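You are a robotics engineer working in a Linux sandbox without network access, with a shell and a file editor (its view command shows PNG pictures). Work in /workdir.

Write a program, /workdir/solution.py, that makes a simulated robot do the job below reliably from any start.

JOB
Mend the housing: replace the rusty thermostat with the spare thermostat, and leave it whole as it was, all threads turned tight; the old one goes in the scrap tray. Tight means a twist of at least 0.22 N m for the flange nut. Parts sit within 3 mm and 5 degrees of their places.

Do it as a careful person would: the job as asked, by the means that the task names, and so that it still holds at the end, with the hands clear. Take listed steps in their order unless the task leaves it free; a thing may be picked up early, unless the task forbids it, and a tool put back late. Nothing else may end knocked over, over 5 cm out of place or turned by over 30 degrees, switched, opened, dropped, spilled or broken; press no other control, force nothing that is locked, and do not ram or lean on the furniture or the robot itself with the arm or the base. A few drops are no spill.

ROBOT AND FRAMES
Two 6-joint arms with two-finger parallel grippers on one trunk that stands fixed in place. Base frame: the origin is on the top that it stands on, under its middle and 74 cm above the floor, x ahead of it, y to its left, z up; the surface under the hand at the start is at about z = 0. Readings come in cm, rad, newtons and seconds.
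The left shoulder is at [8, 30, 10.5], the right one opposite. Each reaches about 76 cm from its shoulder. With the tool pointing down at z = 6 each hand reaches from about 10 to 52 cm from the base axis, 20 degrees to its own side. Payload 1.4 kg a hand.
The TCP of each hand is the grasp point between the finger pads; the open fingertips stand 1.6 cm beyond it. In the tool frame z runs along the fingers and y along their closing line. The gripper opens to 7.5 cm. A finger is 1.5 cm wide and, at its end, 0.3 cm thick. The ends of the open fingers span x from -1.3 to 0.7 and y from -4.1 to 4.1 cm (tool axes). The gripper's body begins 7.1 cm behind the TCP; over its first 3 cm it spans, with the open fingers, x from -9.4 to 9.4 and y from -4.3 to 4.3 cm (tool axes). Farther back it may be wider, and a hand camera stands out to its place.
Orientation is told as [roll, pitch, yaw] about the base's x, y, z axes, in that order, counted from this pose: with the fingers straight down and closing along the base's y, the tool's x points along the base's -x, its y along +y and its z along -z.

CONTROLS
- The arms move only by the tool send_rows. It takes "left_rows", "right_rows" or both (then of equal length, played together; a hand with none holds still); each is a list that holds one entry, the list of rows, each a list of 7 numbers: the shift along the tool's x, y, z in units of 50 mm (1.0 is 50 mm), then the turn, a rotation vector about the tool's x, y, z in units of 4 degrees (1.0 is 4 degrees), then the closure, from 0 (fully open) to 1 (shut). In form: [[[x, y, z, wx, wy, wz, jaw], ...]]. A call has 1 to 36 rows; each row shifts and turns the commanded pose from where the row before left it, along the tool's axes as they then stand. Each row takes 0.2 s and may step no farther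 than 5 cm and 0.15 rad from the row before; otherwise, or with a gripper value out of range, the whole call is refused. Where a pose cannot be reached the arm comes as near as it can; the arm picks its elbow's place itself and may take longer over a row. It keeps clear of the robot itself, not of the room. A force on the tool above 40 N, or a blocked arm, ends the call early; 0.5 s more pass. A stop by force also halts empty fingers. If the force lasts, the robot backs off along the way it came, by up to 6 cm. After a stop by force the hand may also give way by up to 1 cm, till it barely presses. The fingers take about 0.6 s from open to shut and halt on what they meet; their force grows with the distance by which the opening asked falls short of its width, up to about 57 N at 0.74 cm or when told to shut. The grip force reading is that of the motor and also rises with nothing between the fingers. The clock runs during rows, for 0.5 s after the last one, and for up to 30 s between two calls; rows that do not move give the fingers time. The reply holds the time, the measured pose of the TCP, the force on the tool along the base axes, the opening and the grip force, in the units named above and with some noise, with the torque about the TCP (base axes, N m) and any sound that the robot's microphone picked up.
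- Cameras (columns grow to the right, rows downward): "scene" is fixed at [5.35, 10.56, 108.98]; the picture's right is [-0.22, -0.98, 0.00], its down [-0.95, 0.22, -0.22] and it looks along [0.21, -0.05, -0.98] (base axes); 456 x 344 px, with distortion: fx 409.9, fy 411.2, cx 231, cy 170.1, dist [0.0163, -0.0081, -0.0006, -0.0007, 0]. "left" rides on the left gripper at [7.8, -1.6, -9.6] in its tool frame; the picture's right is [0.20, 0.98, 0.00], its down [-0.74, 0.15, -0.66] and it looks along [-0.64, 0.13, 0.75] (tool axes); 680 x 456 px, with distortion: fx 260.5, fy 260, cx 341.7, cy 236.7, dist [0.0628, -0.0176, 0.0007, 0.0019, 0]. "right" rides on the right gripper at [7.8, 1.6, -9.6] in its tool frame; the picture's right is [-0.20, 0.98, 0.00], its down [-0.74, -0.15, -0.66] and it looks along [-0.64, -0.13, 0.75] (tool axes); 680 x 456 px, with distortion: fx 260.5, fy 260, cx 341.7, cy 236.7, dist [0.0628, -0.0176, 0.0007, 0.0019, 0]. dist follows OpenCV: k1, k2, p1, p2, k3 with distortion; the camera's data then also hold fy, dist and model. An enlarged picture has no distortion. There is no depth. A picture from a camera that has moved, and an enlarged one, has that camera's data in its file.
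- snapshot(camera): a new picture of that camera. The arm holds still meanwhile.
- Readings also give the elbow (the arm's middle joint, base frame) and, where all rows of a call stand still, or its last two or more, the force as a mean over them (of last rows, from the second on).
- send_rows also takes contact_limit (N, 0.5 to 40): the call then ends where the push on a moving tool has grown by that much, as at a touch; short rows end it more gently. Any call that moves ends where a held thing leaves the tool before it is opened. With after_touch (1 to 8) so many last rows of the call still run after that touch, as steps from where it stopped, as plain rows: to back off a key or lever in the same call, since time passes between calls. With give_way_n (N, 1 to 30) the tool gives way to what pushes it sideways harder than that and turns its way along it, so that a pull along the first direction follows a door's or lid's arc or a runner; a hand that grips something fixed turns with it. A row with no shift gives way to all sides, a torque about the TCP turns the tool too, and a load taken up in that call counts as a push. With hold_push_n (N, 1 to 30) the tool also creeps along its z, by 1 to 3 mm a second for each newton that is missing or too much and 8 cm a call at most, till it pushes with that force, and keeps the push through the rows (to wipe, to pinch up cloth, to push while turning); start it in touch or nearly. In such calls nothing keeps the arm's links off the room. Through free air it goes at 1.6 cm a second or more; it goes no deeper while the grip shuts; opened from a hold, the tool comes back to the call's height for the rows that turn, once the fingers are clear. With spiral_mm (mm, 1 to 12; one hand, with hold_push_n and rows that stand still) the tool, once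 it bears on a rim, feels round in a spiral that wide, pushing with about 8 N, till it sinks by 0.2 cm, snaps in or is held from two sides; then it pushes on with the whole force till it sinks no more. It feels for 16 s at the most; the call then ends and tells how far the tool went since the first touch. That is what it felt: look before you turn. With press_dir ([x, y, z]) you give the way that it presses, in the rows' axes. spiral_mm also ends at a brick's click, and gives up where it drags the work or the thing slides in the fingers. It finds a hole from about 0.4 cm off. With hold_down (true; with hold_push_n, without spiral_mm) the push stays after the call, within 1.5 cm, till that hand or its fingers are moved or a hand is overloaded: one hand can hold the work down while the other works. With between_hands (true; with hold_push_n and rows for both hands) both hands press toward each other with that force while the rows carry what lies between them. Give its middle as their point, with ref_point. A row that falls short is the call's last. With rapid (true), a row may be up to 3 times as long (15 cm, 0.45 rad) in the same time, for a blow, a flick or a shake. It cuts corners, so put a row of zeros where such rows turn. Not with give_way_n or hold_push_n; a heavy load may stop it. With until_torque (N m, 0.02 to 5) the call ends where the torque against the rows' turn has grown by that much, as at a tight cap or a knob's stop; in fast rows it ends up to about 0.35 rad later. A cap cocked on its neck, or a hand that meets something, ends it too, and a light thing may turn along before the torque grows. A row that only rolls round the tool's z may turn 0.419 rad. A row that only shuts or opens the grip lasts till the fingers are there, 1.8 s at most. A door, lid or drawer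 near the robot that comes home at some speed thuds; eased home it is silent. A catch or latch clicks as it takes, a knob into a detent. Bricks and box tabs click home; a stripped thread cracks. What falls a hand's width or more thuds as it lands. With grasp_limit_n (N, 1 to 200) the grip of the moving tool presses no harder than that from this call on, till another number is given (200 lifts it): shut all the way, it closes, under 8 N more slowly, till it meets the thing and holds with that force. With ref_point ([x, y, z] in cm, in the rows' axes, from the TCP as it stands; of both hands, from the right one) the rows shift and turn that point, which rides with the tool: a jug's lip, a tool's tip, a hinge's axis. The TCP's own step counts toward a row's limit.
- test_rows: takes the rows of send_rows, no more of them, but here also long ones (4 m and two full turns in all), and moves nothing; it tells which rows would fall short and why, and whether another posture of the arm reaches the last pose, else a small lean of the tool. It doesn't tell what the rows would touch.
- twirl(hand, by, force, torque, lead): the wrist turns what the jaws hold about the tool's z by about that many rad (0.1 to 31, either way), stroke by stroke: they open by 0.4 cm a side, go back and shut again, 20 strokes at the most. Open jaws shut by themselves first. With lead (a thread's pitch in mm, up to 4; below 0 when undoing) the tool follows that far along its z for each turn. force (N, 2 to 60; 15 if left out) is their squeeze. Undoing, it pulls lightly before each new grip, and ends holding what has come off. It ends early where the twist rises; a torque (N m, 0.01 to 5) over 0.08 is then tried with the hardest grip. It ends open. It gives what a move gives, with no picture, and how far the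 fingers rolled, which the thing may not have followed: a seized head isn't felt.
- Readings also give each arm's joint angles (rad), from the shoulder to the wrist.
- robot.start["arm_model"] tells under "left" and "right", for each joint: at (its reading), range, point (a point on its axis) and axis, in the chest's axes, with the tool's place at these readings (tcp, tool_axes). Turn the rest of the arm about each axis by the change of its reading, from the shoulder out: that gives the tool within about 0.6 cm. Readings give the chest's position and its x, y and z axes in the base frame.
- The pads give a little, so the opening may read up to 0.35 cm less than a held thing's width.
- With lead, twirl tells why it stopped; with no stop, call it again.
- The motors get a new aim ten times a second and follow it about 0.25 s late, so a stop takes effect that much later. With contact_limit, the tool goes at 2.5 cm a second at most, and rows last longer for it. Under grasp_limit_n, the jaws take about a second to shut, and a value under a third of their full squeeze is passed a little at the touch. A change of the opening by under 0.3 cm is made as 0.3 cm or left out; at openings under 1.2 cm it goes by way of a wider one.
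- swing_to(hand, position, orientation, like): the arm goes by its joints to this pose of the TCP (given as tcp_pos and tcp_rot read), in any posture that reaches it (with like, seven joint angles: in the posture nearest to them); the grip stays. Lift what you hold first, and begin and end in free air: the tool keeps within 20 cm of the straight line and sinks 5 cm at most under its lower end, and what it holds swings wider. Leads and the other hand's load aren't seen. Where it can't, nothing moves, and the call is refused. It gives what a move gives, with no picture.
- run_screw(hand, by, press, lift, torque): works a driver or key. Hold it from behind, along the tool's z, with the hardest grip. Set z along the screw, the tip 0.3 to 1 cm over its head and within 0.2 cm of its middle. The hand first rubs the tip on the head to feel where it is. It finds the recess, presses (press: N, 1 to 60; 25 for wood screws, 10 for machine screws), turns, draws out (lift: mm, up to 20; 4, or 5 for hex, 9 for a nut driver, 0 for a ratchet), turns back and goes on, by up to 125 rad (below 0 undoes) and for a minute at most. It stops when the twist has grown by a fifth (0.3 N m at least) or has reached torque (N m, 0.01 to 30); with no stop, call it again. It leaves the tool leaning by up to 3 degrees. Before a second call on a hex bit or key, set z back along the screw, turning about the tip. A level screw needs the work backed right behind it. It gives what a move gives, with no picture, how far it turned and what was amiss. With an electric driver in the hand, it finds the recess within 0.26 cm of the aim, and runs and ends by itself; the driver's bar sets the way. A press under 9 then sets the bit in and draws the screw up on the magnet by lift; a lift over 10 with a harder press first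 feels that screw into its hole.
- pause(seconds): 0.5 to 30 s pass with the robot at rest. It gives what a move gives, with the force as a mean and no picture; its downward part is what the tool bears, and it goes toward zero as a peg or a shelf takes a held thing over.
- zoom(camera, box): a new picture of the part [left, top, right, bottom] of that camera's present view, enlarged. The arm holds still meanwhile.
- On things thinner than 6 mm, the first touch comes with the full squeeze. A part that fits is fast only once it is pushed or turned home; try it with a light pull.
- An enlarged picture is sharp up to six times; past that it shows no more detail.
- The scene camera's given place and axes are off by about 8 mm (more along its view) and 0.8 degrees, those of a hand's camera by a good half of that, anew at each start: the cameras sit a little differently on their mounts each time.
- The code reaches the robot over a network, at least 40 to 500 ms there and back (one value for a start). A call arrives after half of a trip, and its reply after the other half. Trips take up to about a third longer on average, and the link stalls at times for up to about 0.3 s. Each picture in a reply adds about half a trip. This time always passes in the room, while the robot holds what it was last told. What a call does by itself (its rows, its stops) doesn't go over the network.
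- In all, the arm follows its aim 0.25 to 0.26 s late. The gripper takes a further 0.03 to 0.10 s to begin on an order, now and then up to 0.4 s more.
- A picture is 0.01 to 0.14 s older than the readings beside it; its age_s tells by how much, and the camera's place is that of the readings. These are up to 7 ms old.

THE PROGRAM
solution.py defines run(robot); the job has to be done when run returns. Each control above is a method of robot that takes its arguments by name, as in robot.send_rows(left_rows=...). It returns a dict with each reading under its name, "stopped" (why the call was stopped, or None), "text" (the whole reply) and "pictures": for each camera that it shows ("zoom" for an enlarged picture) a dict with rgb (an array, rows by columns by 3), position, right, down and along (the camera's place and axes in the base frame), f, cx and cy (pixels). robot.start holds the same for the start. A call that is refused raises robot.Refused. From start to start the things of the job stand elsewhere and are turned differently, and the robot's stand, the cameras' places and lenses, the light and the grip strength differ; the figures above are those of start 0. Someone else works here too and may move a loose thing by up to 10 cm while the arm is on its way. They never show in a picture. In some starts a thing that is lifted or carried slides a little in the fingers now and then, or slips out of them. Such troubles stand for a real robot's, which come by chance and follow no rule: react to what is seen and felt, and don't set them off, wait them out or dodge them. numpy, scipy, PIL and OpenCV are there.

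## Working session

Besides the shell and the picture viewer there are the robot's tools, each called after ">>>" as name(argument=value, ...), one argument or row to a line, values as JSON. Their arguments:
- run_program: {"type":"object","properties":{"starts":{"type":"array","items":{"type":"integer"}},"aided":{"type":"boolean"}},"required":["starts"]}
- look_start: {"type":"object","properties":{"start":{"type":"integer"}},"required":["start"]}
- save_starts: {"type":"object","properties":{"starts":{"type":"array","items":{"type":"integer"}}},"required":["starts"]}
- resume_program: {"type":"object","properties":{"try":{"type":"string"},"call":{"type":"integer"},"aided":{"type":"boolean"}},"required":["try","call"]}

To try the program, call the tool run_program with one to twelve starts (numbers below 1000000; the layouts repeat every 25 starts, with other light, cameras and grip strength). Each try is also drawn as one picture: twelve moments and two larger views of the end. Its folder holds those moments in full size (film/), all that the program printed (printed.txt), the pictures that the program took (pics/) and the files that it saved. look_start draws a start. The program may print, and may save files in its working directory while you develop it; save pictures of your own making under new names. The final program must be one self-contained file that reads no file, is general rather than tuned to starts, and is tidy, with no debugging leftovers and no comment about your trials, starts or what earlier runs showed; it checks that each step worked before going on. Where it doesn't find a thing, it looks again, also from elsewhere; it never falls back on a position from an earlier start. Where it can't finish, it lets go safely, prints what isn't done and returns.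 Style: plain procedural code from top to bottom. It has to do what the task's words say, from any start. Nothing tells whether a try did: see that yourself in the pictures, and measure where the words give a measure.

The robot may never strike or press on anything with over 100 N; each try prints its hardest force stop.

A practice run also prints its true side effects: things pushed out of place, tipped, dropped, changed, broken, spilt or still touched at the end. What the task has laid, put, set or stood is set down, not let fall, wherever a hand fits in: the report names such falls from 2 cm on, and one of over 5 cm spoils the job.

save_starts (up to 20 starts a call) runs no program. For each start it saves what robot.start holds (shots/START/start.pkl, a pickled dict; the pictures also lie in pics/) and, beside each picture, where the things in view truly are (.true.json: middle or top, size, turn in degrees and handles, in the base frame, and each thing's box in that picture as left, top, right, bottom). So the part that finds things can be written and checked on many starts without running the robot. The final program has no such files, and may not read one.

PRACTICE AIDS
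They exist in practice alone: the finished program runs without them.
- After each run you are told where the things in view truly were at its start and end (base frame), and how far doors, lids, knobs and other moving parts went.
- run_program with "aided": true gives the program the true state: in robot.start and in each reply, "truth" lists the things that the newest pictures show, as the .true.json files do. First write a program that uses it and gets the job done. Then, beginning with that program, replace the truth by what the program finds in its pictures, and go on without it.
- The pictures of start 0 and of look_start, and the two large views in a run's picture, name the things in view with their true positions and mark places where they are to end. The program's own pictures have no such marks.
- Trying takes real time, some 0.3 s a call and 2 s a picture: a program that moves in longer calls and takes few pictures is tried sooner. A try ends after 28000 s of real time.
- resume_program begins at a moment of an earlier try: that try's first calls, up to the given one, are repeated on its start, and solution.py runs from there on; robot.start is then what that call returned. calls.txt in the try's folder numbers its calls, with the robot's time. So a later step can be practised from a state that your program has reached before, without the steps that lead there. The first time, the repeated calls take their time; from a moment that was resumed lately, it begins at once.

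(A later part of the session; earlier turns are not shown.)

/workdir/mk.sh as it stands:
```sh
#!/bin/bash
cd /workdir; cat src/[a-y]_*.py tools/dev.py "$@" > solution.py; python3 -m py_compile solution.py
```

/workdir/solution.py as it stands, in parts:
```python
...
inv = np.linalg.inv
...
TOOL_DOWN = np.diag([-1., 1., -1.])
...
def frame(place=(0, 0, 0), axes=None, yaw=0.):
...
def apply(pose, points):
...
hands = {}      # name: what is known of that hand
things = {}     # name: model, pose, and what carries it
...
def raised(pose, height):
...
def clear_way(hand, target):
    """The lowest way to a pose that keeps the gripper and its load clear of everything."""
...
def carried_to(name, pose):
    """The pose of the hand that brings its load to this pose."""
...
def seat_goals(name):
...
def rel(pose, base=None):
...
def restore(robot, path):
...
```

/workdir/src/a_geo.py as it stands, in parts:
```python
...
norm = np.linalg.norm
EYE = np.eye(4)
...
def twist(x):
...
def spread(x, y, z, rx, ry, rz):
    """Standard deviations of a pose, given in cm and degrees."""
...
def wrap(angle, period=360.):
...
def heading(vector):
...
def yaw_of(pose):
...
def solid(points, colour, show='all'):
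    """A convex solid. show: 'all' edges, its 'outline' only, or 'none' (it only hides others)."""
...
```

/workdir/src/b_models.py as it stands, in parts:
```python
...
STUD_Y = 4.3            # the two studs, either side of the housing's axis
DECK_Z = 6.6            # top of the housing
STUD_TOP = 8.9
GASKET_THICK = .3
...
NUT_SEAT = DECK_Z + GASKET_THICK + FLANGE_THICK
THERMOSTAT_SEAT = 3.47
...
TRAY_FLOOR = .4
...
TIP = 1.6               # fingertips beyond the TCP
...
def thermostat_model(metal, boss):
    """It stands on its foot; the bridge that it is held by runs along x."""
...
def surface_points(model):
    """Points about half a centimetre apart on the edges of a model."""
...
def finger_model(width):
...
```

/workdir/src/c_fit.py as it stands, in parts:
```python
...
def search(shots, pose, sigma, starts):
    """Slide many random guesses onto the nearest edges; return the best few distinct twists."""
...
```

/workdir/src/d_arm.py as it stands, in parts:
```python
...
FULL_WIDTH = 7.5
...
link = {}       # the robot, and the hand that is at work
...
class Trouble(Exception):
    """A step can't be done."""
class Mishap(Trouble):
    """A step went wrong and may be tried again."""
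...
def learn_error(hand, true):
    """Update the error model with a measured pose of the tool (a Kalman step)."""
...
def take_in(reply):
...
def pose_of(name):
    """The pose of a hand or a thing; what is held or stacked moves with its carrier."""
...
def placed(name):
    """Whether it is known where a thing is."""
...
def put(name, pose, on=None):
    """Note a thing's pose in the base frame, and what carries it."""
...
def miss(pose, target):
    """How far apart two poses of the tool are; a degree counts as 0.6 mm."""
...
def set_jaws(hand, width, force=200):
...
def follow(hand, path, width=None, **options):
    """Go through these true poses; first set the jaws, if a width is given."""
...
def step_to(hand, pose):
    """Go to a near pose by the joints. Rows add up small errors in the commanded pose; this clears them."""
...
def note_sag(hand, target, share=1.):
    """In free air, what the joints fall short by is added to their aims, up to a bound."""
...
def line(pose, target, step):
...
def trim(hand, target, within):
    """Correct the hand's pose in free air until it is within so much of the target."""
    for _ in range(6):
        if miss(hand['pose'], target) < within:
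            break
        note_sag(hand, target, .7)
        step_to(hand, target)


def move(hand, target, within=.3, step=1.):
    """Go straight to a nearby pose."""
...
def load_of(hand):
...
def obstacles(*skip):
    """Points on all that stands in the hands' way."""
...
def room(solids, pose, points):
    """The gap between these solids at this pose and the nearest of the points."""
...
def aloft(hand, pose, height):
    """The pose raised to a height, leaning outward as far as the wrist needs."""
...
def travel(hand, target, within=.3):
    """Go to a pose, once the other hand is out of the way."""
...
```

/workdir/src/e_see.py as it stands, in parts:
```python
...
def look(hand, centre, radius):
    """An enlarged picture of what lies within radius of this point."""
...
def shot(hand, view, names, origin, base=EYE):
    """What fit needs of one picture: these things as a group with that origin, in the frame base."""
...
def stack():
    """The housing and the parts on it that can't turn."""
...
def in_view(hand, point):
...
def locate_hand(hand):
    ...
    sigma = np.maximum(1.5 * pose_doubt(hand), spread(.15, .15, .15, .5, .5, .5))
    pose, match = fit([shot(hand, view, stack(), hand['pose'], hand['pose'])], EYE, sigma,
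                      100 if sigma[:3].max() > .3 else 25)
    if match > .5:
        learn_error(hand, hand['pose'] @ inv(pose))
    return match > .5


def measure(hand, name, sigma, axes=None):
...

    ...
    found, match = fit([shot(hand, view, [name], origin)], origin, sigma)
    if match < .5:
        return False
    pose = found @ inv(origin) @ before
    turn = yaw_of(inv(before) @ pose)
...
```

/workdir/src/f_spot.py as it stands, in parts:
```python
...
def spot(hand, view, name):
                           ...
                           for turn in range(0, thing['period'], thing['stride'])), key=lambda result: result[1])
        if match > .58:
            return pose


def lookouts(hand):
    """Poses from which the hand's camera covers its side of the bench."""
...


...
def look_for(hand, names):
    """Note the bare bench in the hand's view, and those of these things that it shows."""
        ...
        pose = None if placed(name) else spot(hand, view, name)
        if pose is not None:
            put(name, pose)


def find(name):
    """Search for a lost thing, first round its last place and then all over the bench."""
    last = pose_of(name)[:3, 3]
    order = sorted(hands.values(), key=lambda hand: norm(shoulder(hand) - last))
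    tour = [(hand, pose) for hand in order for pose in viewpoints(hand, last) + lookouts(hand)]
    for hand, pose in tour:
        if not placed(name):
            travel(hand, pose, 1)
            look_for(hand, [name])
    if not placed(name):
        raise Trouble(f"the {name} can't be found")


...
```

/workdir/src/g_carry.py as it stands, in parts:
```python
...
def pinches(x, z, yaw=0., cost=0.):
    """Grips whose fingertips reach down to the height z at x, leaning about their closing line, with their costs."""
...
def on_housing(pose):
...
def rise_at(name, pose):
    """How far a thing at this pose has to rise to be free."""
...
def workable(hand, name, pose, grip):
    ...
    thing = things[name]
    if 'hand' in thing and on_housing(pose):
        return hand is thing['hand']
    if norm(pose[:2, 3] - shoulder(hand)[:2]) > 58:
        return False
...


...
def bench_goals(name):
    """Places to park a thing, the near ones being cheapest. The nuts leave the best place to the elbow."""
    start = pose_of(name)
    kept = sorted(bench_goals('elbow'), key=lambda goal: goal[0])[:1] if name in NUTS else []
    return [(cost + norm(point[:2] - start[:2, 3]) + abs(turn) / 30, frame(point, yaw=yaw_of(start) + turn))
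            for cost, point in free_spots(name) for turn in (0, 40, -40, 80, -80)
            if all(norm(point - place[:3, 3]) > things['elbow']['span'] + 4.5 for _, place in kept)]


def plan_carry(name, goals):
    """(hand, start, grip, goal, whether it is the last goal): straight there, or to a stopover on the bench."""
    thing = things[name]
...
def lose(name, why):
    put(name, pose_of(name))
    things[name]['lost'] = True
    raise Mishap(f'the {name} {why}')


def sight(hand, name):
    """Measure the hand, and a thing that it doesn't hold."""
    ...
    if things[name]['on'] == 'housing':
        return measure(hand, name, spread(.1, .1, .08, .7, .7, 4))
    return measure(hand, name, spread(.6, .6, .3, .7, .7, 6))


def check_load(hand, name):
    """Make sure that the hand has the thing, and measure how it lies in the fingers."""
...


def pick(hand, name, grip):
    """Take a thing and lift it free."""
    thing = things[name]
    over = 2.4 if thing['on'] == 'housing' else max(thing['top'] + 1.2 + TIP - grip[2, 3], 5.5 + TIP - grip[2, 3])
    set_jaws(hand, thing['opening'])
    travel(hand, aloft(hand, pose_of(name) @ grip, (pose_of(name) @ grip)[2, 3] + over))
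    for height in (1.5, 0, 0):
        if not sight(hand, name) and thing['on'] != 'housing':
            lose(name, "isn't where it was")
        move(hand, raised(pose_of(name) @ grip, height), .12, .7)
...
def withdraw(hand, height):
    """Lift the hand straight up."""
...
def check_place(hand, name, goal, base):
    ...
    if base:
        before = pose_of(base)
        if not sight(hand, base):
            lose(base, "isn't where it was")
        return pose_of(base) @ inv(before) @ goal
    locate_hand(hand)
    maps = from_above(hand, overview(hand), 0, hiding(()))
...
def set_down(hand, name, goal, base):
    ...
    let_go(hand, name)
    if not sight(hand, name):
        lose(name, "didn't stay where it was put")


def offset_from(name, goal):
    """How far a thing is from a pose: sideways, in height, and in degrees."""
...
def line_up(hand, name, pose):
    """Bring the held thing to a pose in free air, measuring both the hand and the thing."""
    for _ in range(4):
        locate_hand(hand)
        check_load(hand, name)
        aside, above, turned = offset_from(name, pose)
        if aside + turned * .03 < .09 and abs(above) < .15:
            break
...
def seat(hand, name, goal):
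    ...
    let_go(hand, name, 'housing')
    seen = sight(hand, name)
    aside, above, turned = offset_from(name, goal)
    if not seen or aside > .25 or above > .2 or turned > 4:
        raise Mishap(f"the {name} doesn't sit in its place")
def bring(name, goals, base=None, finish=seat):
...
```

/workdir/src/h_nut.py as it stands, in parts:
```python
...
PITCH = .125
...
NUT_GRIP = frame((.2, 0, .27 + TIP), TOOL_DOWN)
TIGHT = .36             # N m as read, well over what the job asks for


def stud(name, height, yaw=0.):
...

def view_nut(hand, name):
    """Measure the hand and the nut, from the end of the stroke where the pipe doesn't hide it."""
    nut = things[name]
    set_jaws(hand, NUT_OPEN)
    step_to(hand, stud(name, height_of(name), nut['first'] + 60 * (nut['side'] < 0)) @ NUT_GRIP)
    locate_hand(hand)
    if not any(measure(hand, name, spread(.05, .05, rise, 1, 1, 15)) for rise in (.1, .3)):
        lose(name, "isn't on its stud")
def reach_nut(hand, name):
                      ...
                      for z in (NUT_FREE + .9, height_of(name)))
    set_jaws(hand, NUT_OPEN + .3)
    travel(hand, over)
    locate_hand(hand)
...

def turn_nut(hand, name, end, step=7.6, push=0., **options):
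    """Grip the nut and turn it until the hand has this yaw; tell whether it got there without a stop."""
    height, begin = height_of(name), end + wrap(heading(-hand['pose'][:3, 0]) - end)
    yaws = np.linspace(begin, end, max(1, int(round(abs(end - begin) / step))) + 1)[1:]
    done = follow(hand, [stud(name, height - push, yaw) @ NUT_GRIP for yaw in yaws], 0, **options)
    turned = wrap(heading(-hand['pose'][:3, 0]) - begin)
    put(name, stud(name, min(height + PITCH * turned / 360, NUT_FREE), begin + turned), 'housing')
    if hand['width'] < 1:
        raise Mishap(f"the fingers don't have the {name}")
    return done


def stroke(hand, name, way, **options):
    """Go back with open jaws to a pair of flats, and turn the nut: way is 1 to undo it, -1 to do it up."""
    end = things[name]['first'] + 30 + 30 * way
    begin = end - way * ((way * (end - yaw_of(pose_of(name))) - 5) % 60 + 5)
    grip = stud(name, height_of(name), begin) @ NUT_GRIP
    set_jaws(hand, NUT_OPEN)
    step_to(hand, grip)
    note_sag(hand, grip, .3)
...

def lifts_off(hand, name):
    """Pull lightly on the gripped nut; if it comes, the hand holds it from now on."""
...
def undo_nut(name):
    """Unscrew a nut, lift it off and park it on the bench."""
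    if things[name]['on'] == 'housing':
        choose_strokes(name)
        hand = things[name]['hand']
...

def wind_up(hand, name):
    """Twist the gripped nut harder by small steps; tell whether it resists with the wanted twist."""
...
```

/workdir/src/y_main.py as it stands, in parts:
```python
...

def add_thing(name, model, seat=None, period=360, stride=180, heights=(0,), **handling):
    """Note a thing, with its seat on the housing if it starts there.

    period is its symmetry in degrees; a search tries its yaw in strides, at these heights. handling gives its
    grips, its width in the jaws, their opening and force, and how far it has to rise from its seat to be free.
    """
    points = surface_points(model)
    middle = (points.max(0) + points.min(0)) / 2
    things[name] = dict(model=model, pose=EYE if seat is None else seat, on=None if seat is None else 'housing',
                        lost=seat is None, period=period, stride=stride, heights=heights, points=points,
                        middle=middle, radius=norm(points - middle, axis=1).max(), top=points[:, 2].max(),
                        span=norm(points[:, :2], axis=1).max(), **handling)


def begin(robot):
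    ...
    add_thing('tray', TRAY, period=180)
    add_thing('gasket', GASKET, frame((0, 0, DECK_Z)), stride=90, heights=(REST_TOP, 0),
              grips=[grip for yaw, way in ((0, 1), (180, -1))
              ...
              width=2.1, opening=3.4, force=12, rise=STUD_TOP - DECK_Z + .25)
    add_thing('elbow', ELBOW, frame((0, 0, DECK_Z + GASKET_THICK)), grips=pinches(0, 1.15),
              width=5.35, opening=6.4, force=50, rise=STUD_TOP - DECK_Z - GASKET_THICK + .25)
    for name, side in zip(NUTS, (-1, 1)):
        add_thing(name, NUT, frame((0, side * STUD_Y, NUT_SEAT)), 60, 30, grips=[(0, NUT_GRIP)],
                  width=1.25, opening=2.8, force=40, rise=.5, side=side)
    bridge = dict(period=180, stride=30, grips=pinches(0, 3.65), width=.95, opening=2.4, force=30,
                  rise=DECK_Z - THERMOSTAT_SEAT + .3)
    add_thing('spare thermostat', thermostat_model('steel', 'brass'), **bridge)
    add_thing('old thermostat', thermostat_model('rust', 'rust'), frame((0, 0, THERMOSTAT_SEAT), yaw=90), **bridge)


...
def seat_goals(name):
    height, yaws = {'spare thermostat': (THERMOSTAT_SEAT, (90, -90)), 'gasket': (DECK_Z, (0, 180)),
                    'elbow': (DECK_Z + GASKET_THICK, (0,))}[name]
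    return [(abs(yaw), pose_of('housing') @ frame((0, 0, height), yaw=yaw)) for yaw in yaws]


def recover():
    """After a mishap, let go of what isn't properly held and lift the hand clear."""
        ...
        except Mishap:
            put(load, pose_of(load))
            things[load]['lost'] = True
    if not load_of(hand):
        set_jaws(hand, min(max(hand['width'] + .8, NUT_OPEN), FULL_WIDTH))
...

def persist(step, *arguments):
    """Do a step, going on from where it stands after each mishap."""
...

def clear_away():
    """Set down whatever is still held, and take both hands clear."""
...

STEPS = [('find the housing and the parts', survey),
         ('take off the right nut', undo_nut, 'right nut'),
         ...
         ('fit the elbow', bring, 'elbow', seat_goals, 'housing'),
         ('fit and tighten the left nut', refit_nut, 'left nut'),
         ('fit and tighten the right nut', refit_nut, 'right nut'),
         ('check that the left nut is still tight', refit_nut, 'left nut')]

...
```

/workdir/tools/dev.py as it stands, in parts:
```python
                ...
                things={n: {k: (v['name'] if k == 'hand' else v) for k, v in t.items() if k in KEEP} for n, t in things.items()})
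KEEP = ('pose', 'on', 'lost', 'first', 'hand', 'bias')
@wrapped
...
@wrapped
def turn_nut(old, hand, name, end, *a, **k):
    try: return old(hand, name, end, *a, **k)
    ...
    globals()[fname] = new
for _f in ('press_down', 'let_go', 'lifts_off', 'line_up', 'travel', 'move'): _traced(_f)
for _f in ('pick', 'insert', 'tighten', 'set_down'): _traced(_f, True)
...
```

```bash
cd /workdir && python3 - <<'E'
import re,glob,numpy as np
for f in sorted(glob.glob('runs/022_start*/log.txt')):
    d={}
    for l in open(f):
        m=re.search(r'turn to (-?\d+) z([\d.]+) (\w) .* T \[(.*?)\] w ([\d.]+)',l)
        if m: d.setdefault((m[3],int(m[1])//20*20),[]).append((float(m[4].split()[2]),float(m[5])))
    print(f[5:17],*['%s n%d %.3f±%.3f w%.2f max%.2f |'%(k,len(v),np.median(np.array(v)[:,0]),np.std(np.array(v)[:,0]),np.median(np.array(v)[:,1]),np.max(np.array(v)[:,1])) for k,v in d.items() if len(v)>15])
E
grep -n "def stroke" -A14 old/src1/h_nut.py | head -40
```

```text
022_start100 ('r', -40) n37 -0.080±0.026 w1.20 max1.20 | ('r', 120) n37 -0.060±0.028 w1.20 max1.20 |
022_start102 ('r', -40) n37 -0.080±0.029 w1.20 max1.20 | ('r', 120) n37 -0.070±0.028 w1.20 max1.20 |
022_start104 ('r', -60) n37 -0.080±0.026 w1.20 max1.20 | ('r', 120) n37 -0.070±0.029 w1.20 max1.20 |
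022_start107 ('r', -40) n37 -0.080±0.025 w1.20 max1.20 | ('r', 120) n37 -0.080±0.030 w1.20 max1.20 |
022_start109 ('r', -60) n37 -0.070±0.047 w1.18 max1.18 | ('r', 120) n37 -0.080±0.028 w1.18 max1.18 |
022_start113 ('r', -40) n37 -0.070±0.025 w1.18 max1.18 | ('r', 120) n37 -0.080±0.027 w1.18 max1.18 |
022_start115 ('r', -20) n42 -0.070±0.021 w1.20 max1.38 | ('l', 60) n37 -0.060±0.040 w1.20 max1.20 |
022_start119 ('r', -40) n37 -0.070±0.023 w1.19 max1.19 | ('r', 140) n37 -0.080±0.033 w1.19 max1.19 | ('r', 80) n37 0.070±0.034 w1.19 max1.19 | ('r', 100) n19 0.230±0.077 w1.19 max1.23 | ('r', -100) n37 0.080±0.034 w1.19 max1.19 |grep: old/src1/h_nut.py: No such file or directory
```

```bash
cd /workdir && cat > /tmp/t1.py <<'E'
import pickle,numpy as np,types
exec(open('/workdir/solution.py').read())
print=say
restore(types.SimpleNamespace(start=None),'/workdir/runs/022_start119/s0611.pkl')
h=hands['right'];goal=seat_goals('gasket')[0][1]
for p in clear_way(h,carried_to('gasket',raised(goal,things['gasket']['rise']+.5))):print(rel(p@frame(axes=TOOL_DOWN)))
E
cd /tmp && python3 /tmp/t1.py; cd /workdir; sed -n '611,615p' runs/022_start119/calls.txt; grep -h "meas old thermostat" runs/022_start*/log.txt | cut -c1-60 | awk '{print $6,$8}' | tr '\n' ' '; grep -c "held thing left" runs/022_start*/printed.txt; grep -h "Trying" runs/022_start1{00,02,07,09,13}/printed.txt | cut -c1-120
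```

```text
[ -3.48 -19.93   4.7 ] yaw 0.2 tilt 0.5
[ -3.51 -19.93   6.  ] yaw 0.2 tilt 0.5
[ -3.47 -19.92   7.49] yaw 0.2 tilt 0.5
[ -3.51 -19.93   9.  ] yaw 0.2 tilt 0.5
[ -3.47 -19.92  10.5 ] yaw 0.2 tilt 0.5
[ -3.51 -19.93  12.  ] yaw 0.2 tilt 0.5
[ -1.96 -18.18  12.37] yaw 0.1 tilt 0.2
[ -0.54 -16.28  12.65] yaw 0.1 tilt 0.6
[  0.74 -14.24  12.83] yaw 0.0 tilt 1.1
[  1.85 -12.07  12.91] yaw -0.0 tilt 1.6
[ 2.78 -9.79 12.91] yaw -0.1 tilt 2.1
[ 3.53 -7.42 12.81] yaw -0.2 tilt 2.6
[ 4.08 -4.97 12.63] yaw -0.2 tilt 3.1
[ 4.42 -2.47 12.36] yaw -0.3 tilt 3.5
[ 4.54  0.08 12.01] yaw -0.3 tilt 4.0
[ 4.52 -0.   11.02] yaw -0.3 tilt 0.2
611 820.4 s zoom
612 824.3 s send_rows
613 825.3 s send_rows
614 826.9 s send_rows
615 828.4 s send_rows
False m0.46 True m0.50 True m0.67 True m0.63 True m0.64 True m0.63 True m0.68 True m0.55 True m0.57 True m0.59 True m0.63 True m0.60 True m0.62 True m0.62 True m0.51 True m0.54 True m0.65 True m0.61 True m0.64 True m0.61 True m0.58 True m0.56 True m0.53 True m0.56 True m0.60 True m0.68 True m0.68 True m0.65 runs/022_start100/printed.txt:0
runs/022_start102/printed.txt:0
runs/022_start104/printed.txt:1
runs/022_start107/printed.txt:0
runs/022_start109/printed.txt:1
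runs/022_start113/printed.txt:0
runs/022_start115/printed.txt:1
runs/022_start119/printed.txt:3
414 t602 Trying again: the place for the elbow is taken
420 t609 Trying again: the place for the elbow is taken
425 t621 Trying again: the place for the elbow is taken
430 t627 Trying again: the place for the elbow is taken
408 t624 Trying again: the place for the elbow is taken
414 t631 Trying again: the place for the elbow is taken
419 t644 Trying again: the place for the elbow is taken
424 t650 Trying again: the place for the elbow is taken
415 t684 Trying again: the place for the elbow is taken
420 t695 Trying again: the place for the elbow is taken
425 t702 Trying again: the place for the elbow is taken
416 t550 Trying again: the right hand was stopped: stopped in row 1 (right hand): the held thing left the tool; the comm
596 t751 Trying again: the left nut isn't where it was
585 t827 Trying again: the left nut isn't where it was
```

```bash
cd /workdir && grep -H "meas old thermostat" runs/022_start*/log.txt | cut -c10-170 | head -30; grep -h "meas " runs/022_start*/log.txt | python3 -c "
import sys,re,collections,numpy as np
d=collections.defaultdict(list)
for l in sys.stdin:
    m=re.search(r'meas (.*) (True|False) f\d+ m([\d.]+)',l);d[m[1]].append(float(m[3]))
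for k,v in d.items():print(k,len(v),np.sort(v)[:8],np.median(v))
"
```

```text
start109/log.txt: 453  594   meas old thermostat False f89 m0.46 [0. 0. 0.] [0. 0. 0.] -> [ 0.   -0.    3.47] yaw 90.0 tilt 0.0
start109/log.txt: 457  597   meas old thermostat True f91 m0.50 [-0.02  0.01 -0.04] [-0.3 -0.  -0.4] -> [-0.02  0.01  3.43] yaw 89.6 tilt 0.3
start109/log.txt: 460  599   meas old thermostat True f93 m0.67 [-0.01  0.01 -0.03] [-0.1  0.3  0.1] -> [-0.03  0.02  3.4 ] yaw 89.7 tilt 0.5
start109/log.txt: 466  606   meas old thermostat True f94 m0.63 [-0.14 -0.16  0.16] [-0.   0.4  0.2] -> [-0.15 -0.01  7.35] yaw 89.8 tilt 0.0
start109/log.txt: 470  616   meas old thermostat True f96 m0.64 [ 0.02 -0.04 -0.05] [0.2 0.1 0.6] -> [-5.83 38.48  5.22] yaw -58.3 tilt 3.4
start109/log.txt: 474  620   meas old thermostat True f97 m0.63 [ 0.03 -0.07 -0.03] [-0.3 -0.   0.3] -> [-6.06 37.97  1.42] yaw -58.7 tilt 0.6
start109/log.txt: 480  626   meas old thermostat True f98 m0.68 [ 0.04 -0.05 -0.07] [ 0.4 -0.4 -0.1] -> [-6.14 38.1   0.47] yaw -59.1 tilt 0.9
start113/log.txt: 445  656   meas old thermostat True f85 m0.55 [ 0.   -0.02  0.01] [-0.4 -0.2 -0.3] -> [ 0.   -0.02  3.48] yaw 89.7 tilt 0.5
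start113/log.txt: 449  659   meas old thermostat True f87 m0.57 [-0.01 -0.02 -0.01] [-0.2  0.1  0.1] -> [-0.   -0.04  3.48] yaw 89.8 tilt 0.7
start113/log.txt: 453  662   meas old thermostat True f89 m0.59 [-0.01  0.    0.  ] [-0.1  0.2  0.2] -> [-0.01 -0.03  3.48] yaw 90.0 tilt 0.7
start113/log.txt: 457  669   meas old thermostat True f90 m0.63 [ 0.02 -0.07  0.01] [0.2 0.4 0. ] -> [-0.07 -0.16  7.03] yaw 90.1 tilt 1.1
start113/log.txt: 461  677   meas old thermostat True f92 m0.60 [0.03 0.02 0.01] [ 0.1 -0.3 -0. ] -> [-7.43 35.92  5.05] yaw 60.1 tilt 2.7
start113/log.txt: 465  682   meas old thermostat True f93 m0.62 [0.1  0.06 0.21] [ 0.5 -0.2 -0. ] -> [-7.27 35.65  1.45] yaw 59.9 tilt 0.0
start113/log.txt: 471  689   meas old thermostat True f94 m0.62 [-0.05 -0.05 -0.15] [-0.3 -0.   0.4] -> [-7.4  35.58  0.43] yaw 60.7 tilt 0.4
start115/log.txt: 637  781   meas old thermostat True f97 m0.51 [ 0.02 -0.03 -0.02] [-0.2  0.   1. ] -> [ 0.02 -0.03  3.45] yaw -89.0 tilt 0.2
start115/log.txt: 643  786   meas old thermostat True f99 m0.54 [-0.03 -0.01 -0.02] [ 0.2  0.2 -0.1] -> [-0.01 -0.04  3.43] yaw -89.0 tilt 0.3
start115/log.txt: 646  788   meas old thermostat True f101 m0.65 [-0.    0.03  0.02] [ 0.2  0.1 -0.1] -> [-0.01 -0.01  3.44] yaw -89.1 tilt 0.5
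start115/log.txt: 652  796   meas old thermostat True f102 m0.61 [0.19 0.15 0.03] [0.5 0.1 1.1] -> [0.14 0.2  6.99] yaw -88.0 tilt 1.0
start115/log.txt: 656  803   meas old thermostat True f104 m0.64 [ 0.02  0.   -0.01] [ 0.1 -0.3 -1.3] -> [-3.36 38.42  5.19] yaw 9.5 tilt 1.3
start115/log.txt: 658  805   meas old thermostat True f105 m0.61 [-0.05 -0.   -0.03] [ 0.3 -0.1 -0.2] -> [-3.42 38.65  1.79] yaw 10.4 tilt 0.9
start115/log.txt: 664  812   meas old thermostat True f106 m0.58 [ 0.06 -0.   -0.08] [-0.1  0.3  0.2] -> [-3.3  38.61  0.5 ] yaw 10.5 tilt 0.8
start119/log.txt: 466  655   meas old thermostat True f89 m0.56 [-0.   -0.02 -0.  ] [0.1 0.2 1.1] -> [-0.   -0.02  3.47] yaw -88.9 tilt 0.2
start119/log.txt: 470  659   meas old thermostat True f91 m0.53 [ 0.01 -0.   -0.02] [ 0.1 -0.   0.1] -> [ 0.   -0.02  3.45] yaw -88.9 tilt 0.2
start119/log.txt: 476  664   meas old thermostat True f93 m0.56 [-0.02 -0.    0.01] [-0.1  0.3 -0.1] -> [-0.01 -0.02  3.46] yaw -88.9 tilt 0.4
start119/log.txt: 480  670   meas old thermostat True f94 m0.60 [0.02 0.12 0.08] [ 0.9 -0.2  1.1] -> [-0.09  0.18  7.2 ] yaw -87.8 tilt 1.0
start119/log.txt: 485  677   meas old thermostat True f97 m0.68 [-0.08  0.07 -0.47] [ 1.   1.  -0.3] -> [-3.62 29.98  4.9 ] yaw -16.7 tilt 1.7
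start119/log.txt: 489  682   meas old thermostat True f98 m0.68 [ 0.02 -0.05  0.03] [-0.  -0.1 -0.1] -> [-3.02 30.98  1.65] yaw -16.9 tilt 0.8
start119/log.txt: 495  689   meas old thermostat True f99 m0.65 [ 0.01 -0.01  0.05] [ 1.  -0.3 -0.3] -> [-2.9  30.97  0.52] yaw -16.7 tilt 0.4
right nut 109 [0.69 0.75 0.76 0.77 0.77 0.77 0.78 0.78] 0.82
left nut 109 [0.04 0.07 0.08 0.68 0.7  0.72 0.75 0.75] 0.83
elbow 97 [0.08 0.7  0.71 0.72 0.74 0.75 0.76 0.76] 0.83
gasket 81 [0.28 0.32 0.34 0.37 0.56 0.66 0.68 0.69] 0.73
gasket rest 9 [0.   0.   0.   0.   0.   0.78 0.81 0.81] 0.0
old thermostat 28 [0.46 0.5  0.51 0.53 0.54 0.55 0.56 0.56] 0.61
tray 4 [0.89 0.92 0.92 0.93] 0.92
spare thermostat 50 [0.67 0.69 0.69 0.7  0.7  0.71 0.71 0.73] 0.77
```

```bash
cd /workdir && cat > /tmp/t1.py <<'E'
import pickle,numpy as np,types,re,glob
exec(open('/workdir/solution.py').read())
print=say
restore(types.SimpleNamespace(start=None),'/workdir/runs/022_start119/s0611.pkl')
h=hands['right'];print('last joint point in tool frame',apply(inv(h['tool']),h['points'][5]),h['tool'][:3,:3].T@h['axes'][5])
for f in ['022_start119','022_start100','022_start109']:
    d={}
    for l in open('/workdir/runs/'+f+'/log.txt'):
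        m=re.search(r'turn to (-?\d+) z([\d.]+) (\w) .* F \[(.*?)\] T \[(.*?)\] w ([\d.]+)',l)
        if m: d.setdefault(int(m[1]),[]).append([*map(float,m[4].split()),*map(float,m[5].split())])
    for k,v in d.items():
        if len(v)>20:
            v=np.array(v);A=np.c_[v[:,:2],np.ones(len(v))];c=np.linalg.lstsq(A,v[:,5],rcond=None)[0];print(f,k,(c*100).round(2),v[:,:2].std(0),np.std(v[:,5]-A@c).round(3))
E
cd /tmp && python3 /tmp/t1.py
```

```text
last joint point in tool frame [ -4.39   0.   -13.1 ] [0. 0. 1.]
022_start119 -28 [ 0.13 -0.44 -7.76] [3.27 2.14] 0.023
022_start119 158 [ 1.19 -1.03 -6.07] [2.79 3.31] 0.031
022_start119 98 [ 1.18 -1.22  5.77] [2.72 2.92] 0.032
022_start119 -88 [ 0.66 -0.74  5.71] [2.47 1.47] 0.033
022_start100 -38 [-0.   -0.63 -8.27] [3.29 1.55] 0.024
022_start100 120 [ 1.05 -1.08 -6.02] [2.39 2.41] 0.026
022_start109 -52 [ 0.2  -1.28 -7.36] [3.18 1.03] 0.045
022_start109 120 [ 0.76 -0.94 -8.01] [2.59 1.74] 0.026
```

```bash
cd /workdir && cp -r src old/src2 && python3 - <<'E'
import re
def sub(path,old,new):
    s=open(path).read(); assert s.count(old)==1,(path,old,s.count(old)); open(path,'w').write(s.replace(old,new))
# arm
sub('src/d_arm.py','''    for _ in range(6):
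        if miss(hand['pose'], target) < within:
            break
        note_sag(hand, target, .7)
        step_to(hand, target)
''','''    sag = hand['sag']
    for _ in range(6):
        if miss(hand['pose'], target) < within:
            break
        note_sag(hand, target, .7)
        step_to(hand, target)
    if miss(hand['pose'], target) > within + .15:       # something is in the way
        hand['sag'] = sag
''')
# seeing
sub('src/e_see.py','''    pose, match = fit([shot(hand, view, stack(), hand['pose'], hand['pose'])], EYE, sigma,
                      100 if sigma[:3].max() > .3 else 25)
    if match > .5:
        learn_error(hand, hand['pose'] @ inv(pose))
    return match > .5
''','''    for names in (stack(), ['housing']):
        pose, match = fit([shot(hand, view, names, hand['pose'], hand['pose'])], EYE, sigma,
                          100 if sigma[:3].max() > .3 else 25)
        if match > .5:
            learn_error(hand, hand['pose'] @ inv(pose))
            return True
    return False
''')
sub('src/e_see.py',"    if match < .5:\n        return False\n    pose = found","    if match < thing['match']:\n        return False\n    pose = found")
sub('src/f_spot.py','''        if match > .58:
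            return pose
''','''        if match > thing['match'] + .08:
            return pose


def spot_on_housing(hand, name):
    """Look for a thing in its seat, or caught askew above it; give its pose, or None."""
    thing = things[name]
    seat = pose_of('housing') @ thing['seat']
    if not in_view(hand, apply(seat, thing['middle'])):
        return None
    view = look(hand, apply(seat, thing['middle']), thing['radius'] + thing['rise'])
    pose, match = max((fit([shot(hand, view, [name], pose_of(name))], raised(seat, thing['rise'] * share) @ frame(yaw=turn),
                           spread(.3, .3, .5, 7, 7, 10), 100)
                       for share in (0, .5, 1) for turn in range(0, thing['period'], thing['stride'])),
                      key=lambda result: result[1])
    return pose if match > thing['match'] + .08 else None
''')
sub('src/f_spot.py','''        if pose is not None:
            put(name, pose)


def find(name):
    """Search for a lost thing, first round its last place and then all over the bench."""
    last = pose_of(name)[:3, 3]
''','''        if pose is None and not placed(name) and things[name].get('handled'):
            pose = spot_on_housing(hand, name)
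        if pose is not None:
            put(name, pose, 'housing' if on_housing(pose) else None)


def find(name):
    """Search for a lost thing, first round its last place and then all over the bench."""
    if placed(name):
        return
    last = pose_of(name)[:3, 3]
''')
sub('src/f_spot.py','''    for hand, pose in tour:
        if not placed(name):
            travel(hand, pose, 1)
            look_for(hand, [name])
    if not placed(name):
        raise Trouble(f"the {name} can't be found")
''','''    for hand, pose in tour:
        travel(hand, pose, 1)
        look_for(hand, [name])
        if placed(name):
            return
    raise Trouble(f"the {name} can't be found")
''')
# carrying
sub('src/g_carry.py','''    if 'hand' in thing and on_housing(pose):
        return hand is thing['hand']
''','''    if 'hand' in thing and on_housing(pose):
        return hand is thing['hand'] and abs(wrap(yaw_of(pose) - thing['first'] - 30)) < 30.1
''')
sub('src/g_carry.py','''    things[name]['lost'] = True
    raise Mishap''','''    things[name].update(lost=True, handled='seat' in things[name])
    raise Mishap''')
sub('src/g_carry.py','''        return measure(hand, name, spread(.1, .1, .08, .7, .7, 4))
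''','''        return any(measure(hand, name, sigma) for sigma in (spread(.1, .1, .08, .7, .7, 4), spread(.2, .2, .4, 5, 5, 5)))
''')
sub('src/g_carry.py','''def pick(hand, name, grip):
''','''def ready_jaws(hand, width):
    """Set the empty jaws, first lifting the fingers clear of all that they would touch on the way."""
    swept = [solid(np.vstack([now['points'], then['points']]), None)
             for now, then in zip(finger_model(hand['width']), finger_model(width))]
    points, start = obstacles(), hand['pose']
    height = next(z for z in range(20) if room(swept, aloft(hand, start, start[2, 3] + z), points) > .3 or z > 12)
    if height:
        withdraw(hand, height)
    set_jaws(hand, width)


def strip_gasket(hand):
    """The gasket may cling to the elbow: twist the elbow just over the studs, where they still hold the gasket."""
    for height, yaw in ((.06, 0), (.06, 14), (.16, 0), (.16, -14), (-.02, 0), (-.02, 14)):
        target = carried_to('elbow', pose_of('housing') @ frame((0, 0, STUD_TOP + height), yaw=yaw))
        if yaw:
            follow(hand, line(hand['pose'], target, 1.), until_torque=.3)
        else:
            move(hand, target, .06, .4)
        check_load(hand, 'elbow')
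        if sight(hand, 'gasket') and pose_of('gasket')[2, 3] < STUD_TOP - 1:
            return
        put('gasket', pose_of('housing') @ things['gasket']['seat'], 'housing')
    lose('gasket', "doesn't stay on the housing")


def pick(hand, name, grip):
''')
sub('src/g_carry.py','''    set_jaws(hand, thing['opening'])
    travel(hand, aloft(hand, pose_of(name) @ grip''','''    ready_jaws(hand, thing['opening'])
    travel(hand, aloft(hand, pose_of(name) @ grip''')
sub('src/g_carry.py','''        if not sight(hand, name) and thing['on'] != 'housing':
''','''        if not sight(hand, name):
''')
sub('src/g_carry.py','''    start = pose_of(name)
    set_jaws(hand, 0, thing['force'])
    put(name, start, hand['name'])
    move(hand, raised(hand['pose'], rise_at(name, start) + .3), .3, .4)
    check_load(hand, name)
''','''    start = pose_of(name)
    set_jaws(hand, 0, thing['force'])
    put(name, start, hand['name'])
    free = raised(hand['pose'], rise_at(name, start) + .3)
    if name == 'elbow' and on_housing(start) and things['gasket']['on'] == 'housing':
        strip_gasket(hand)
    move(hand, free, .3, .4)
    check_load(hand, name)
''')
sub('src/g_carry.py','''        before = pose_of(base)
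        if not sight(hand, base):
            lose(base, "isn't where it was")
        return pose_of(base) @ inv(before) @ goal
''','''        before, hover = pose_of(base), hand['pose']
        if not sight(hand, base):
            things[base]['lost'] = True
            find(base)
            if norm(pose_of(base)[:2, 3] - before[:2, 3]) > 1:
                raise Mishap(f"the {base} isn't where it was")
            put(base, before)
            travel(hand, hover)
        return pose_of(base) @ inv(before) @ goal
''')
sub('src/g_carry.py','''    seen = sight(hand, name)
    aside, above, turned = offset_from(name, goal)
    if not seen or aside > .25''','''    if not sight(hand, name):
        lose(name, "didn't stay where it was put")
    aside, above, turned = offset_from(name, goal)
    if aside > .25''')
sub('src/g_carry.py','''    for _ in range(4):
        for each in (name, base):
            if not placed(each):
                find(each)
        if things''','''    find(name)
    find(base)
    for _ in range(4):
        if things''')
# nuts
sub('src/h_nut.py','''TIGHT = .36             # N m as read, well over what the job asks for
''','''TIGHT = .34             # N m as read: the 0.22 that the job asks for, the wrist's friction, and a margin
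''')
sub('src/h_nut.py','''def view_nut(hand, name):
    """Measure the hand and the nut, from the end of the stroke where the pipe doesn't hide it."""
    nut = things[name]
    set_jaws(hand, NUT_OPEN)
    step_to(hand, stud(name, height_of(name), nut['first'] + 60 * (nut['side'] < 0)) @ NUT_GRIP)
    locate_hand(hand)
''','''def hand_yaw(hand, name):
    """The yaw of the hand that works this nut, in the range of its strokes."""
    middle = things[name]['first'] + 30
    return middle + wrap(heading(-hand['pose'][:3, 0]) - middle)


def arc(hand, name, end, step=7.6, push=0.):
    """Poses that turn the hand round the nut's axis to this yaw, in steps of about so many degrees."""
    begin = hand_yaw(hand, name)
    yaws = np.linspace(begin, end, max(1, int(round(abs(end - begin) / step))) + 1)[1:]
    return [stud(name, height_of(name) - push, yaw) @ NUT_GRIP for yaw in yaws]


def go_round(hand, name, yaw):
    """Open the jaws and go round the nut to this yaw."""
    path = arc(hand, name, yaw)
    follow(hand, path, NUT_OPEN)
    step_to(hand, path[-1])
    note_sag(hand, path[-1], .3)
    trim(hand, path[-1], .2)
    if miss(hand['pose'], path[-1]) > .45:
        raise Mishap(f"the fingers don't get round the {name}")


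def view_nut(hand, name):
    """Measure the hand and the nut, from the end of the stroke where the pipe hides least of it."""
    nut = things[name]
    go_round(hand, name, nut['first'] + 60 * (nut['side'] < 0))
    locate_hand(hand)
''')
sub('src/h_nut.py',"    set_jaws(hand, NUT_OPEN + .3)\n","    ready_jaws(hand, nut['opening'])\n")
s=open('src/h_nut.py').read()
a=s.index('def turn_nut(');b=s.index('def lifts_off(')
s=s[:a]+'''def turn_nut(hand, name, end, step=7.6, push=0., **options):
    """Grip the nut and turn it until the hand has this yaw; tell whether it got there without a stop."""
    begin = hand_yaw(hand, name)
    done = follow(hand, arc(hand, name, end, step, push), 0, **options)
    yaw = hand_yaw(hand, name)
    put(name, stud(name, min(height_of(name) + PITCH * (yaw - begin) / 360, NUT_FREE), yaw), 'housing')
    if hand['width'] < 1:
        raise Mishap(f"the fingers don't have the {name}")
    return done


def stroke(hand, name, way, **options):
    """Go back with open jaws to a pair of flats, and turn the nut: way is 1 to undo it, -1 to do it up."""
    end = things[name]['first'] + 30 + 30 * way
    go_round(hand, name, end - way * ((way * (end - yaw_of(pose_of(name))) - 5) % 60 + 5))
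    return turn_nut(hand, name, end, **options)


'''+s[b:]
a=s.index('def wind_up(')
s=s[:a]+'''def twist_at_rest(hand):
    """The mean of several readings of the twist against doing the nut up."""
    return np.mean([take_in(link['robot'].pause(seconds=.5))[hand['name'] + '_torque'][2] for _ in range(5)])


def wind_up(hand, name):
    """Twist the gripped nut harder by small steps; tell whether it resists with the wanted twist."""
    flats = hand['width']
    for yaw in np.arange(hand_yaw(hand, name) - 1.5, things[name]['first'] - 3, -1.5):
        turn_nut(hand, name, yaw)
        pried = hand['width'] - flats       # the nut's corners pry the jaws open as they begin to slip
        if (hand['torque'][2] > TIGHT - .04 or pried > .06) and twist_at_rest(hand) > TIGHT - .04 * (pried > .06):
            return True
        if pried > .1:
            break
    return False


def tighten(hand, name):
    """Do the nut up, slowly near its seat, until it is tight."""
    for count in range(1, 80):
        near, loose = height_of(name) < NUT_SEAT + .18, height_of(name) > NUT_FREE - .12
        stopped = not stroke(hand, name, -1, step=2.5 if near else 7.6, push=.3 * loose, until_torque=.15)
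        tight = stopped and wind_up(hand, name)
        if stopped or count % 6 == 0:
            view_nut(hand, name)
        if tight:
            withdraw(hand, 2.4)
            if height_of(name) > NUT_SEAT + .25:
                raise Trouble(f'the {name} binds above its seat')
            return
    raise Trouble(f"the {name} doesn't come tight")


def refit_nut(name):
    """Put a nut back on its stud, unless it is there, and tighten it."""
    hand = things[name]['hand']
    find(name)
    if things[name]['on'] == 'housing':
        reach_nut(hand, name)
    else:
        bring(name, stud_goal, 'housing', start_thread)
    tighten(hand, name)
'''
open('src/h_nut.py','w').write(s)
sub('src/h_nut.py','''park it on the bench."""
    if things''','''park it on the bench."""
    find(name)
    if things''')
# main
sub('src/y_main.py','''def add_thing(name, model, seat=None, period=360, stride=180, heights=(0,), **handling):
    """Note a thing, with its seat on the housing if it starts there.

    period is its symmetry in degrees; a search tries its yaw in strides, at these heights. handling gives its
    grips, its width in the jaws, their opening and force, and how far it has to rise from its seat to be free.
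    """
    points = surface_points(model)
    middle = (points.max(0) + points.min(0)) / 2
    things[name] = dict(model=model, pose=EYE if seat is None else seat, on=None if seat is None else 'housing',
                        lost=seat is None, period=period, stride=stride, heights=heights, points=points,
                        middle=middle, radius=norm(points - middle, axis=1).max(), top=points[:, 2].max(),
                        span=norm(points[:, :2], axis=1).max(), **handling)
''','''def add_thing(name, model, period=360, stride=180, heights=(0,), match=.5, **handling):
    """Note a thing whose place isn't known yet.

    period is its symmetry in degrees; a search tries its yaw in strides, at these heights; match is the share of
    its edges that a picture has to show. handling gives its seat on the housing, how far it has to rise from there
    to be free, its grips, its width in the jaws, and their opening and force.
    """
    points = surface_points(model)
    middle = (points.max(0) + points.min(0)) / 2
    things[name] = dict(model=model, pose=EYE, on=None, lost=True, period=period, stride=stride, heights=heights,
                        match=match, points=points, middle=middle, radius=norm(points - middle, axis=1).max(),
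                        top=points[:, 2].max(), span=norm(points[:, :2], axis=1).max(), **handling)
''')
sub('src/y_main.py',"GASKET, frame((0, 0, DECK_Z)), stride","GASKET, seat=frame((0, 0, DECK_Z)), stride")
sub('src/y_main.py',"ELBOW, frame((0, 0","ELBOW, seat=frame((0, 0")
sub('src/y_main.py',"NUT, frame((0, side * STUD_Y, NUT_SEAT)), 60, 30, grips=[(0, NUT_GRIP)],\n                  width=1.25, opening=2.8","NUT, 60, 30, seat=frame((0, side * STUD_Y, NUT_SEAT)), grips=[(0, NUT_GRIP)],\n                  width=1.25, opening=2.4")
sub('src/y_main.py',"    bridge = dict(period=180, stride=30, grips=pinches(0, 3.65), width=.95, opening=2.4, force=30,\n                  rise=DECK_Z - THERMOSTAT_SEAT + .3)","    bridge = dict(period=180, stride=30, seat=frame((0, 0, THERMOSTAT_SEAT), yaw=90), grips=pinches(0, 3.65),\n                  width=.95, opening=2.4, force=30, rise=DECK_Z - THERMOSTAT_SEAT + .3)")
sub('src/y_main.py',"thermostat_model('rust', 'rust'), frame((0, 0, THERMOSTAT_SEAT), yaw=90), **bridge)\n","thermostat_model('rust', 'rust'), match=.36, heights=(0, TRAY_FLOOR), **bridge)\n    for name in ('old thermostat', 'gasket', 'elbow', *NUTS):\n        things[name].update(pose=things[name]['seat'], on='housing', lost=False)\n")
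sub('src/y_main.py','''    height, yaws = {'spare thermostat': (THERMOSTAT_SEAT, (90, -90)), 'gasket': (DECK_Z, (0, 180)),
                    'elbow': (DECK_Z + GASKET_THICK, (0,))}[name]
    return [(abs(yaw), pose_of('housing') @ frame((0, 0, height), yaw=yaw)) for yaw in yaws]
''','''    return [(0, pose_of('housing') @ things[name]['seat'] @ frame(yaw=yaw))
            for yaw in ((0,) if name == 'elbow' else (0, 180))]
''')
sub('src/y_main.py','''            put(load, pose_of(load))
            things[load]['lost'] = True
''','''            put(load, pose_of(load))
            things[load].update(lost=True, handled=True)
''')
sub('src/y_main.py',"""refit_nut, 'left nut')]""","""refit_nut, 'left nut'),
         ('check that the right nut is still tight', refit_nut, 'right nut')]""")
sub('tools/dev.py',"KEEP = ('pose', 'on', 'lost', 'first', 'hand', 'bias')","KEEP = ('pose', 'on', 'lost', 'first', 'hand', 'handled')")
sub('tools/dev.py',"for _f in ('press_down',","for _f in ('twist_at_rest', 'strip_gasket', 'press_down',")
E
cat tools/fake.py | head -80; cat tools/fakeall.sh
```

```text
"""A kinematic stand-in for the robot, to catch slips in the code before a real try."""
import pickle,json,glob,sys,os,numpy as np
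from scipy.spatial.transform import Rotation as Rot
D=np.diag([-1.,1,-1])
class Fake:
    Refused=ValueError
    def __init__(s,n):
        s.start=pickle.load(open('/workdir/shots/%d/start.pkl'%n,'rb'));T={}
        for f in glob.glob('/workdir/shots/%d/pics/*.true.json'%n):
            for t in json.load(open(f))['things']:T[t['name']]=t
        s.T=T;s.P={};s.M={};s.w={'left':7.5,'right':7.5};s.t=0;s.torque=0
        for h in s.w:
            P=np.eye(4);P[:3,3]=s.start[h+'_tcp_pos'];P[:3,:3]=Rot.from_euler('xyz',s.start[h+'_tcp_rot']).as_matrix()@D;s.P[h]=P
            c=s.start['pictures'][h];C=np.eye(4);C[:3,:]=np.c_[c['right'],c['down'],c['along'],c['position']];s.M[h]=np.linalg.inv(P)@C
    def send_rows(s,**k):
        for h in s.w:
            for r in k.get(h+'_rows',[[]])[0]:
                r=np.array(r);assert np.linalg.norm(r[:3])<=1 and np.radians(np.linalg.norm(r[3:6])*4)<=.15 and 0<=r[6]<=1
                T=np.eye(4);T[:3,3]=r[:3]*5;T[:3,:3]=Rot.from_rotvec(np.radians(r[3:6]*4)).as_matrix();s.P[h]=s.P[h]@T;s.w[h]=max(1.2,7.5*(1-r[6]));s.t+=.2
        s.t+=.8;o=dict(t=round(s.t,1),stopped=None,text='')
        for h in s.w:o.update({h+'_tcp_pos':s.P[h][:3,3],h+'_tcp_rot':Rot.from_matrix(s.P[h][:3,:3]@D).as_euler('xyz'),h+'_width':s.w[h],h+'_contact_force':[0,0,0],h+'_torque':[0,0,.5],h+'_joint angles':np.insert(G['joints_for'](G['hands'][h],s.P[h]),2,0)})
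        if 'until_torque' in k and any(t['on']=='housing' and t['pose'][2,3]<7.8 and t.get('hand') and np.linalg.norm(t['hand']['pose'][:2,3]-G['pose_of'](n)[:2,3])<1 for n,t in G['things'].items()):o['stopped']='torque'
        return o
    def swing_to(s,hand,position,orientation,like=None):
        P=np.eye(4);P[:3,3]=position;P[:3,:3]=Rot.from_euler('xyz',orientation).as_matrix()@D;s.P[hand]=P
        return s.send_rows()
    def zoom(s,camera,box):
        c=dict(s.start['pictures'][camera])
        if camera!='scene':C=s.P[camera]@s.M[camera];c.update(right=C[:3,0],down=C[:3,1],along=C[:3,2],position=C[:3,3])
        return dict(pictures=dict(zoom=c))
if __name__=='__main__':
    os.makedirs('/tmp/fake/'+sys.argv[1],exist_ok=True);os.chdir('/tmp/fake/'+sys.argv[1]);os.system('rm -f *')
    G={};exec(compile(open('/workdir/solution.py').read(),'solution.py','exec'),G);R=Fake(int(sys.argv[1]));frame=G['frame']
    G['fit']=lambda shots,pose,sigma,starts=60:(pose,.8)
    G['check_load']=lambda h,n:True
    G['_pk']=type('x',(),dict(dump=staticmethod(lambda *a:0)))
    def spot(h,v,n):
        k={'housing':'green gasket','tray':'scrap tray'}.get(n,n);t=R.T.get(k) or dict(centre=np.array(R.T['green gasket']['centre'])+(-8,-20,0),yaw=-90)
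        return frame(np.array(t['centre'])*[1,1,0],yaw=t['yaw']+90*(n in('housing','gasket rest')))
    G['spot']=spot;B=G['BENCH'];free=(np.abs(B[...,1])<46)&(B[...,0]>12)&(B[...,0]<44)
    for t in R.T.values():
        if 'centre' in t:free&=(np.abs(G['apply'](np.linalg.inv(frame(t['centre'],yaw=t['yaw'])),B)[...,:2])>np.array(t['size'][:2])/2).any(-1)
    G['from_above']=lambda *a:dict(bench=free,any=free)
    _l=G['lifts_off'];G['lifts_off']=lambda h,n:G['height_of'](n)>8.585 and _l(h,n)
    G['press_down']=lambda h,t:G['move'](h,t,.1)
    G['LAG']*=0
    G['run'](R)
#!/bin/bash
seq 0 24 | OMP_NUM_THREADS=1 OPENBLAS_NUM_THREADS=1 xargs -P2 -I{} sh -c 'python3 tools/fake.py {} 2>&1 | cut -c1-150 | sed "s/^/{}: /"; grep -h "plan.*False" /tmp/fake/{}/log.txt | head -1 | sed "s/^/   {}: /"'
```

```bash
cd /workdir && cat > tools/ed.py <<'E'
def sub(path,old,new):
    path='/workdir/'+path;s=open(path).read(); assert s.count(old)==1,(path,old,s.count(old)); open(path,'w').write(s.replace(old,new))
def between(path,a,b,new):
    path='/workdir/'+path;s=open(path).read(); i=s.index(a); j=s.index(b,i+1) if b else len(s); open(path,'w').write(s[:i]+new+s[j:])
E
python3 - <<'E'
exec(open('/workdir/tools/ed.py').read())
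sub('src/f_spot.py','''        if pose is None and not placed(name) and things[name].get('handled'):
            pose = spot_on_housing(hand, name)
        if pose is not None:
            put(name, pose, 'housing' if on_housing(pose) else None)
''','''        if pose is not None:
            put(name, pose)
''')
sub('src/f_spot.py','''        look_for(hand, [name])
        if placed(name):
            return
''','''        look_for(hand, [name])
        if placed(name) or 'seat' in things[name] and spot_on_housing(hand, name):
            return
''')
between('src/f_spot.py','def spot_on_housing(','def lookouts(','''def spot_on_housing(hand, name):
    """Look for a thing in its seat, or caught askew above it; tell whether it is there."""
    thing = things[name]
    seat = pose_of('housing') @ thing['seat']
    if not in_view(hand, apply(seat, thing['middle'])):
        return False
    view = look(hand, apply(seat, thing['middle']), thing['radius'] + thing['rise'])
    shots = [shot(hand, view, [name], pose_of(name))]
    pose, match = max((fit(shots, raised(seat, thing['rise'] * share) @ frame(yaw=turn), spread(.3, .3, .5, 7, 7, 10), 100)
                       for share in (0, .5, 1) for turn in range(0, thing['period'], thing['stride'])),
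                      key=lambda result: result[1])
    if match > thing['match'] + .08:
        put(name, pose, 'housing')
    return placed(name)


''')
sub('src/g_carry.py',"    things[name].update(lost=True, handled='seat' in things[name])\n","    things[name]['lost'] = True\n")
between('src/y_main.py','def recover(','def persist(','''def give_up_load(hand):
    """Lower whatever the fingers may still hold until something bears it, and open them."""
    load, start = load_of(hand), hand['pose']
    if load:
        for height in np.arange(start[2, 3] - 1, TIP, -1) if hand['width'] > .1 else ():
            follow(hand, [raised(start, height - start[2, 3])])
            if hand['pose'][2, 3] > height + .5:
                break
        put(load, pose_of(load))
        things[load]['lost'] = True
    if hand['jaw'] == 1:
        set_jaws(hand, min(max(hand['width'] + .8, NUT_OPEN), FULL_WIDTH))


def recover():
    """After a mishap, let go of what isn't properly held and lift the hand clear."""
    hand = hands.get(link['working'])
    if hand is not None:
        if not (load_of(hand) and has_load(hand, load_of(hand))):
            give_up_load(hand)
        withdraw(hand, 3)


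''')
between('src/y_main.py','def clear_away(','STEPS = [','''def park_load(hand):
    if load_of(hand):
        persist(bring, load_of(hand), bench_goals)


def clear_away():
    """Set down whatever is still held, and take both hands clear."""
    for step in (park_load, give_up_load, go_home):
        for hand in hands.values():
            try:
                step(hand)
            except (Trouble, link['robot'].Refused) as trouble:
                print(f'While clearing away: {trouble}.')


''')
between('src/g_carry.py','def check_load(','def ready_jaws(','''def has_load(hand, name):
    """Tell whether the hand has the thing, and measure how it lies in the fingers."""
    return abs(hand['width'] - things[name]['width']) < .4 and any(
        measure(hand, name, spread(.3, .05, .3, 1.5, 6, 2) * wide, hand['pose'][:3, :3]) for wide in (1, 3))


def check_load(hand, name):
    if not has_load(hand, name):
        raise Mishap(f"the fingers don't have the {name}")


''')
sub('tools/dev.py',", 'handled')",")")
sub('tools/fake.py',"    def zoom(","    def pause(s,seconds):return s.send_rows()\n    def zoom(")
sub('tools/fake.py',"G['check_load']=lambda h,n:True","G['has_load']=lambda h,n:True")
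E
./mk.sh; time python3 tools/fake.py 15; time python3 tools/fake.py 3; grep -c "" /tmp/fake/3/log.txt; tail -3 /tmp/fake/3/log.txt
```

```text
857 t1304 The thermostat is replaced and both nuts are tight.
839 t1280 The thermostat is replaced and both nuts are tight.
385
 838 1278   meas right nut True f0 m0.00 [0. 0. 0.] [0. 0. 0.] -> [ 0.   -4.3   7.75] yaw -103.3 tilt 0.0
 839 1280 tighten r [ 0.17 -4.49 12.02] yaw -42.1 tilt 0.0 F [0 0 0] T [0.  0.  0.5] w 1.9999999999999996
 839 1280 The thermostat is replaced and both nuts are tight.
real	0m26.094s
user	0m25.961s
sys	0m0.156s

real	0m34.033s
user	0m33.969s
sys	0m0.146s
```

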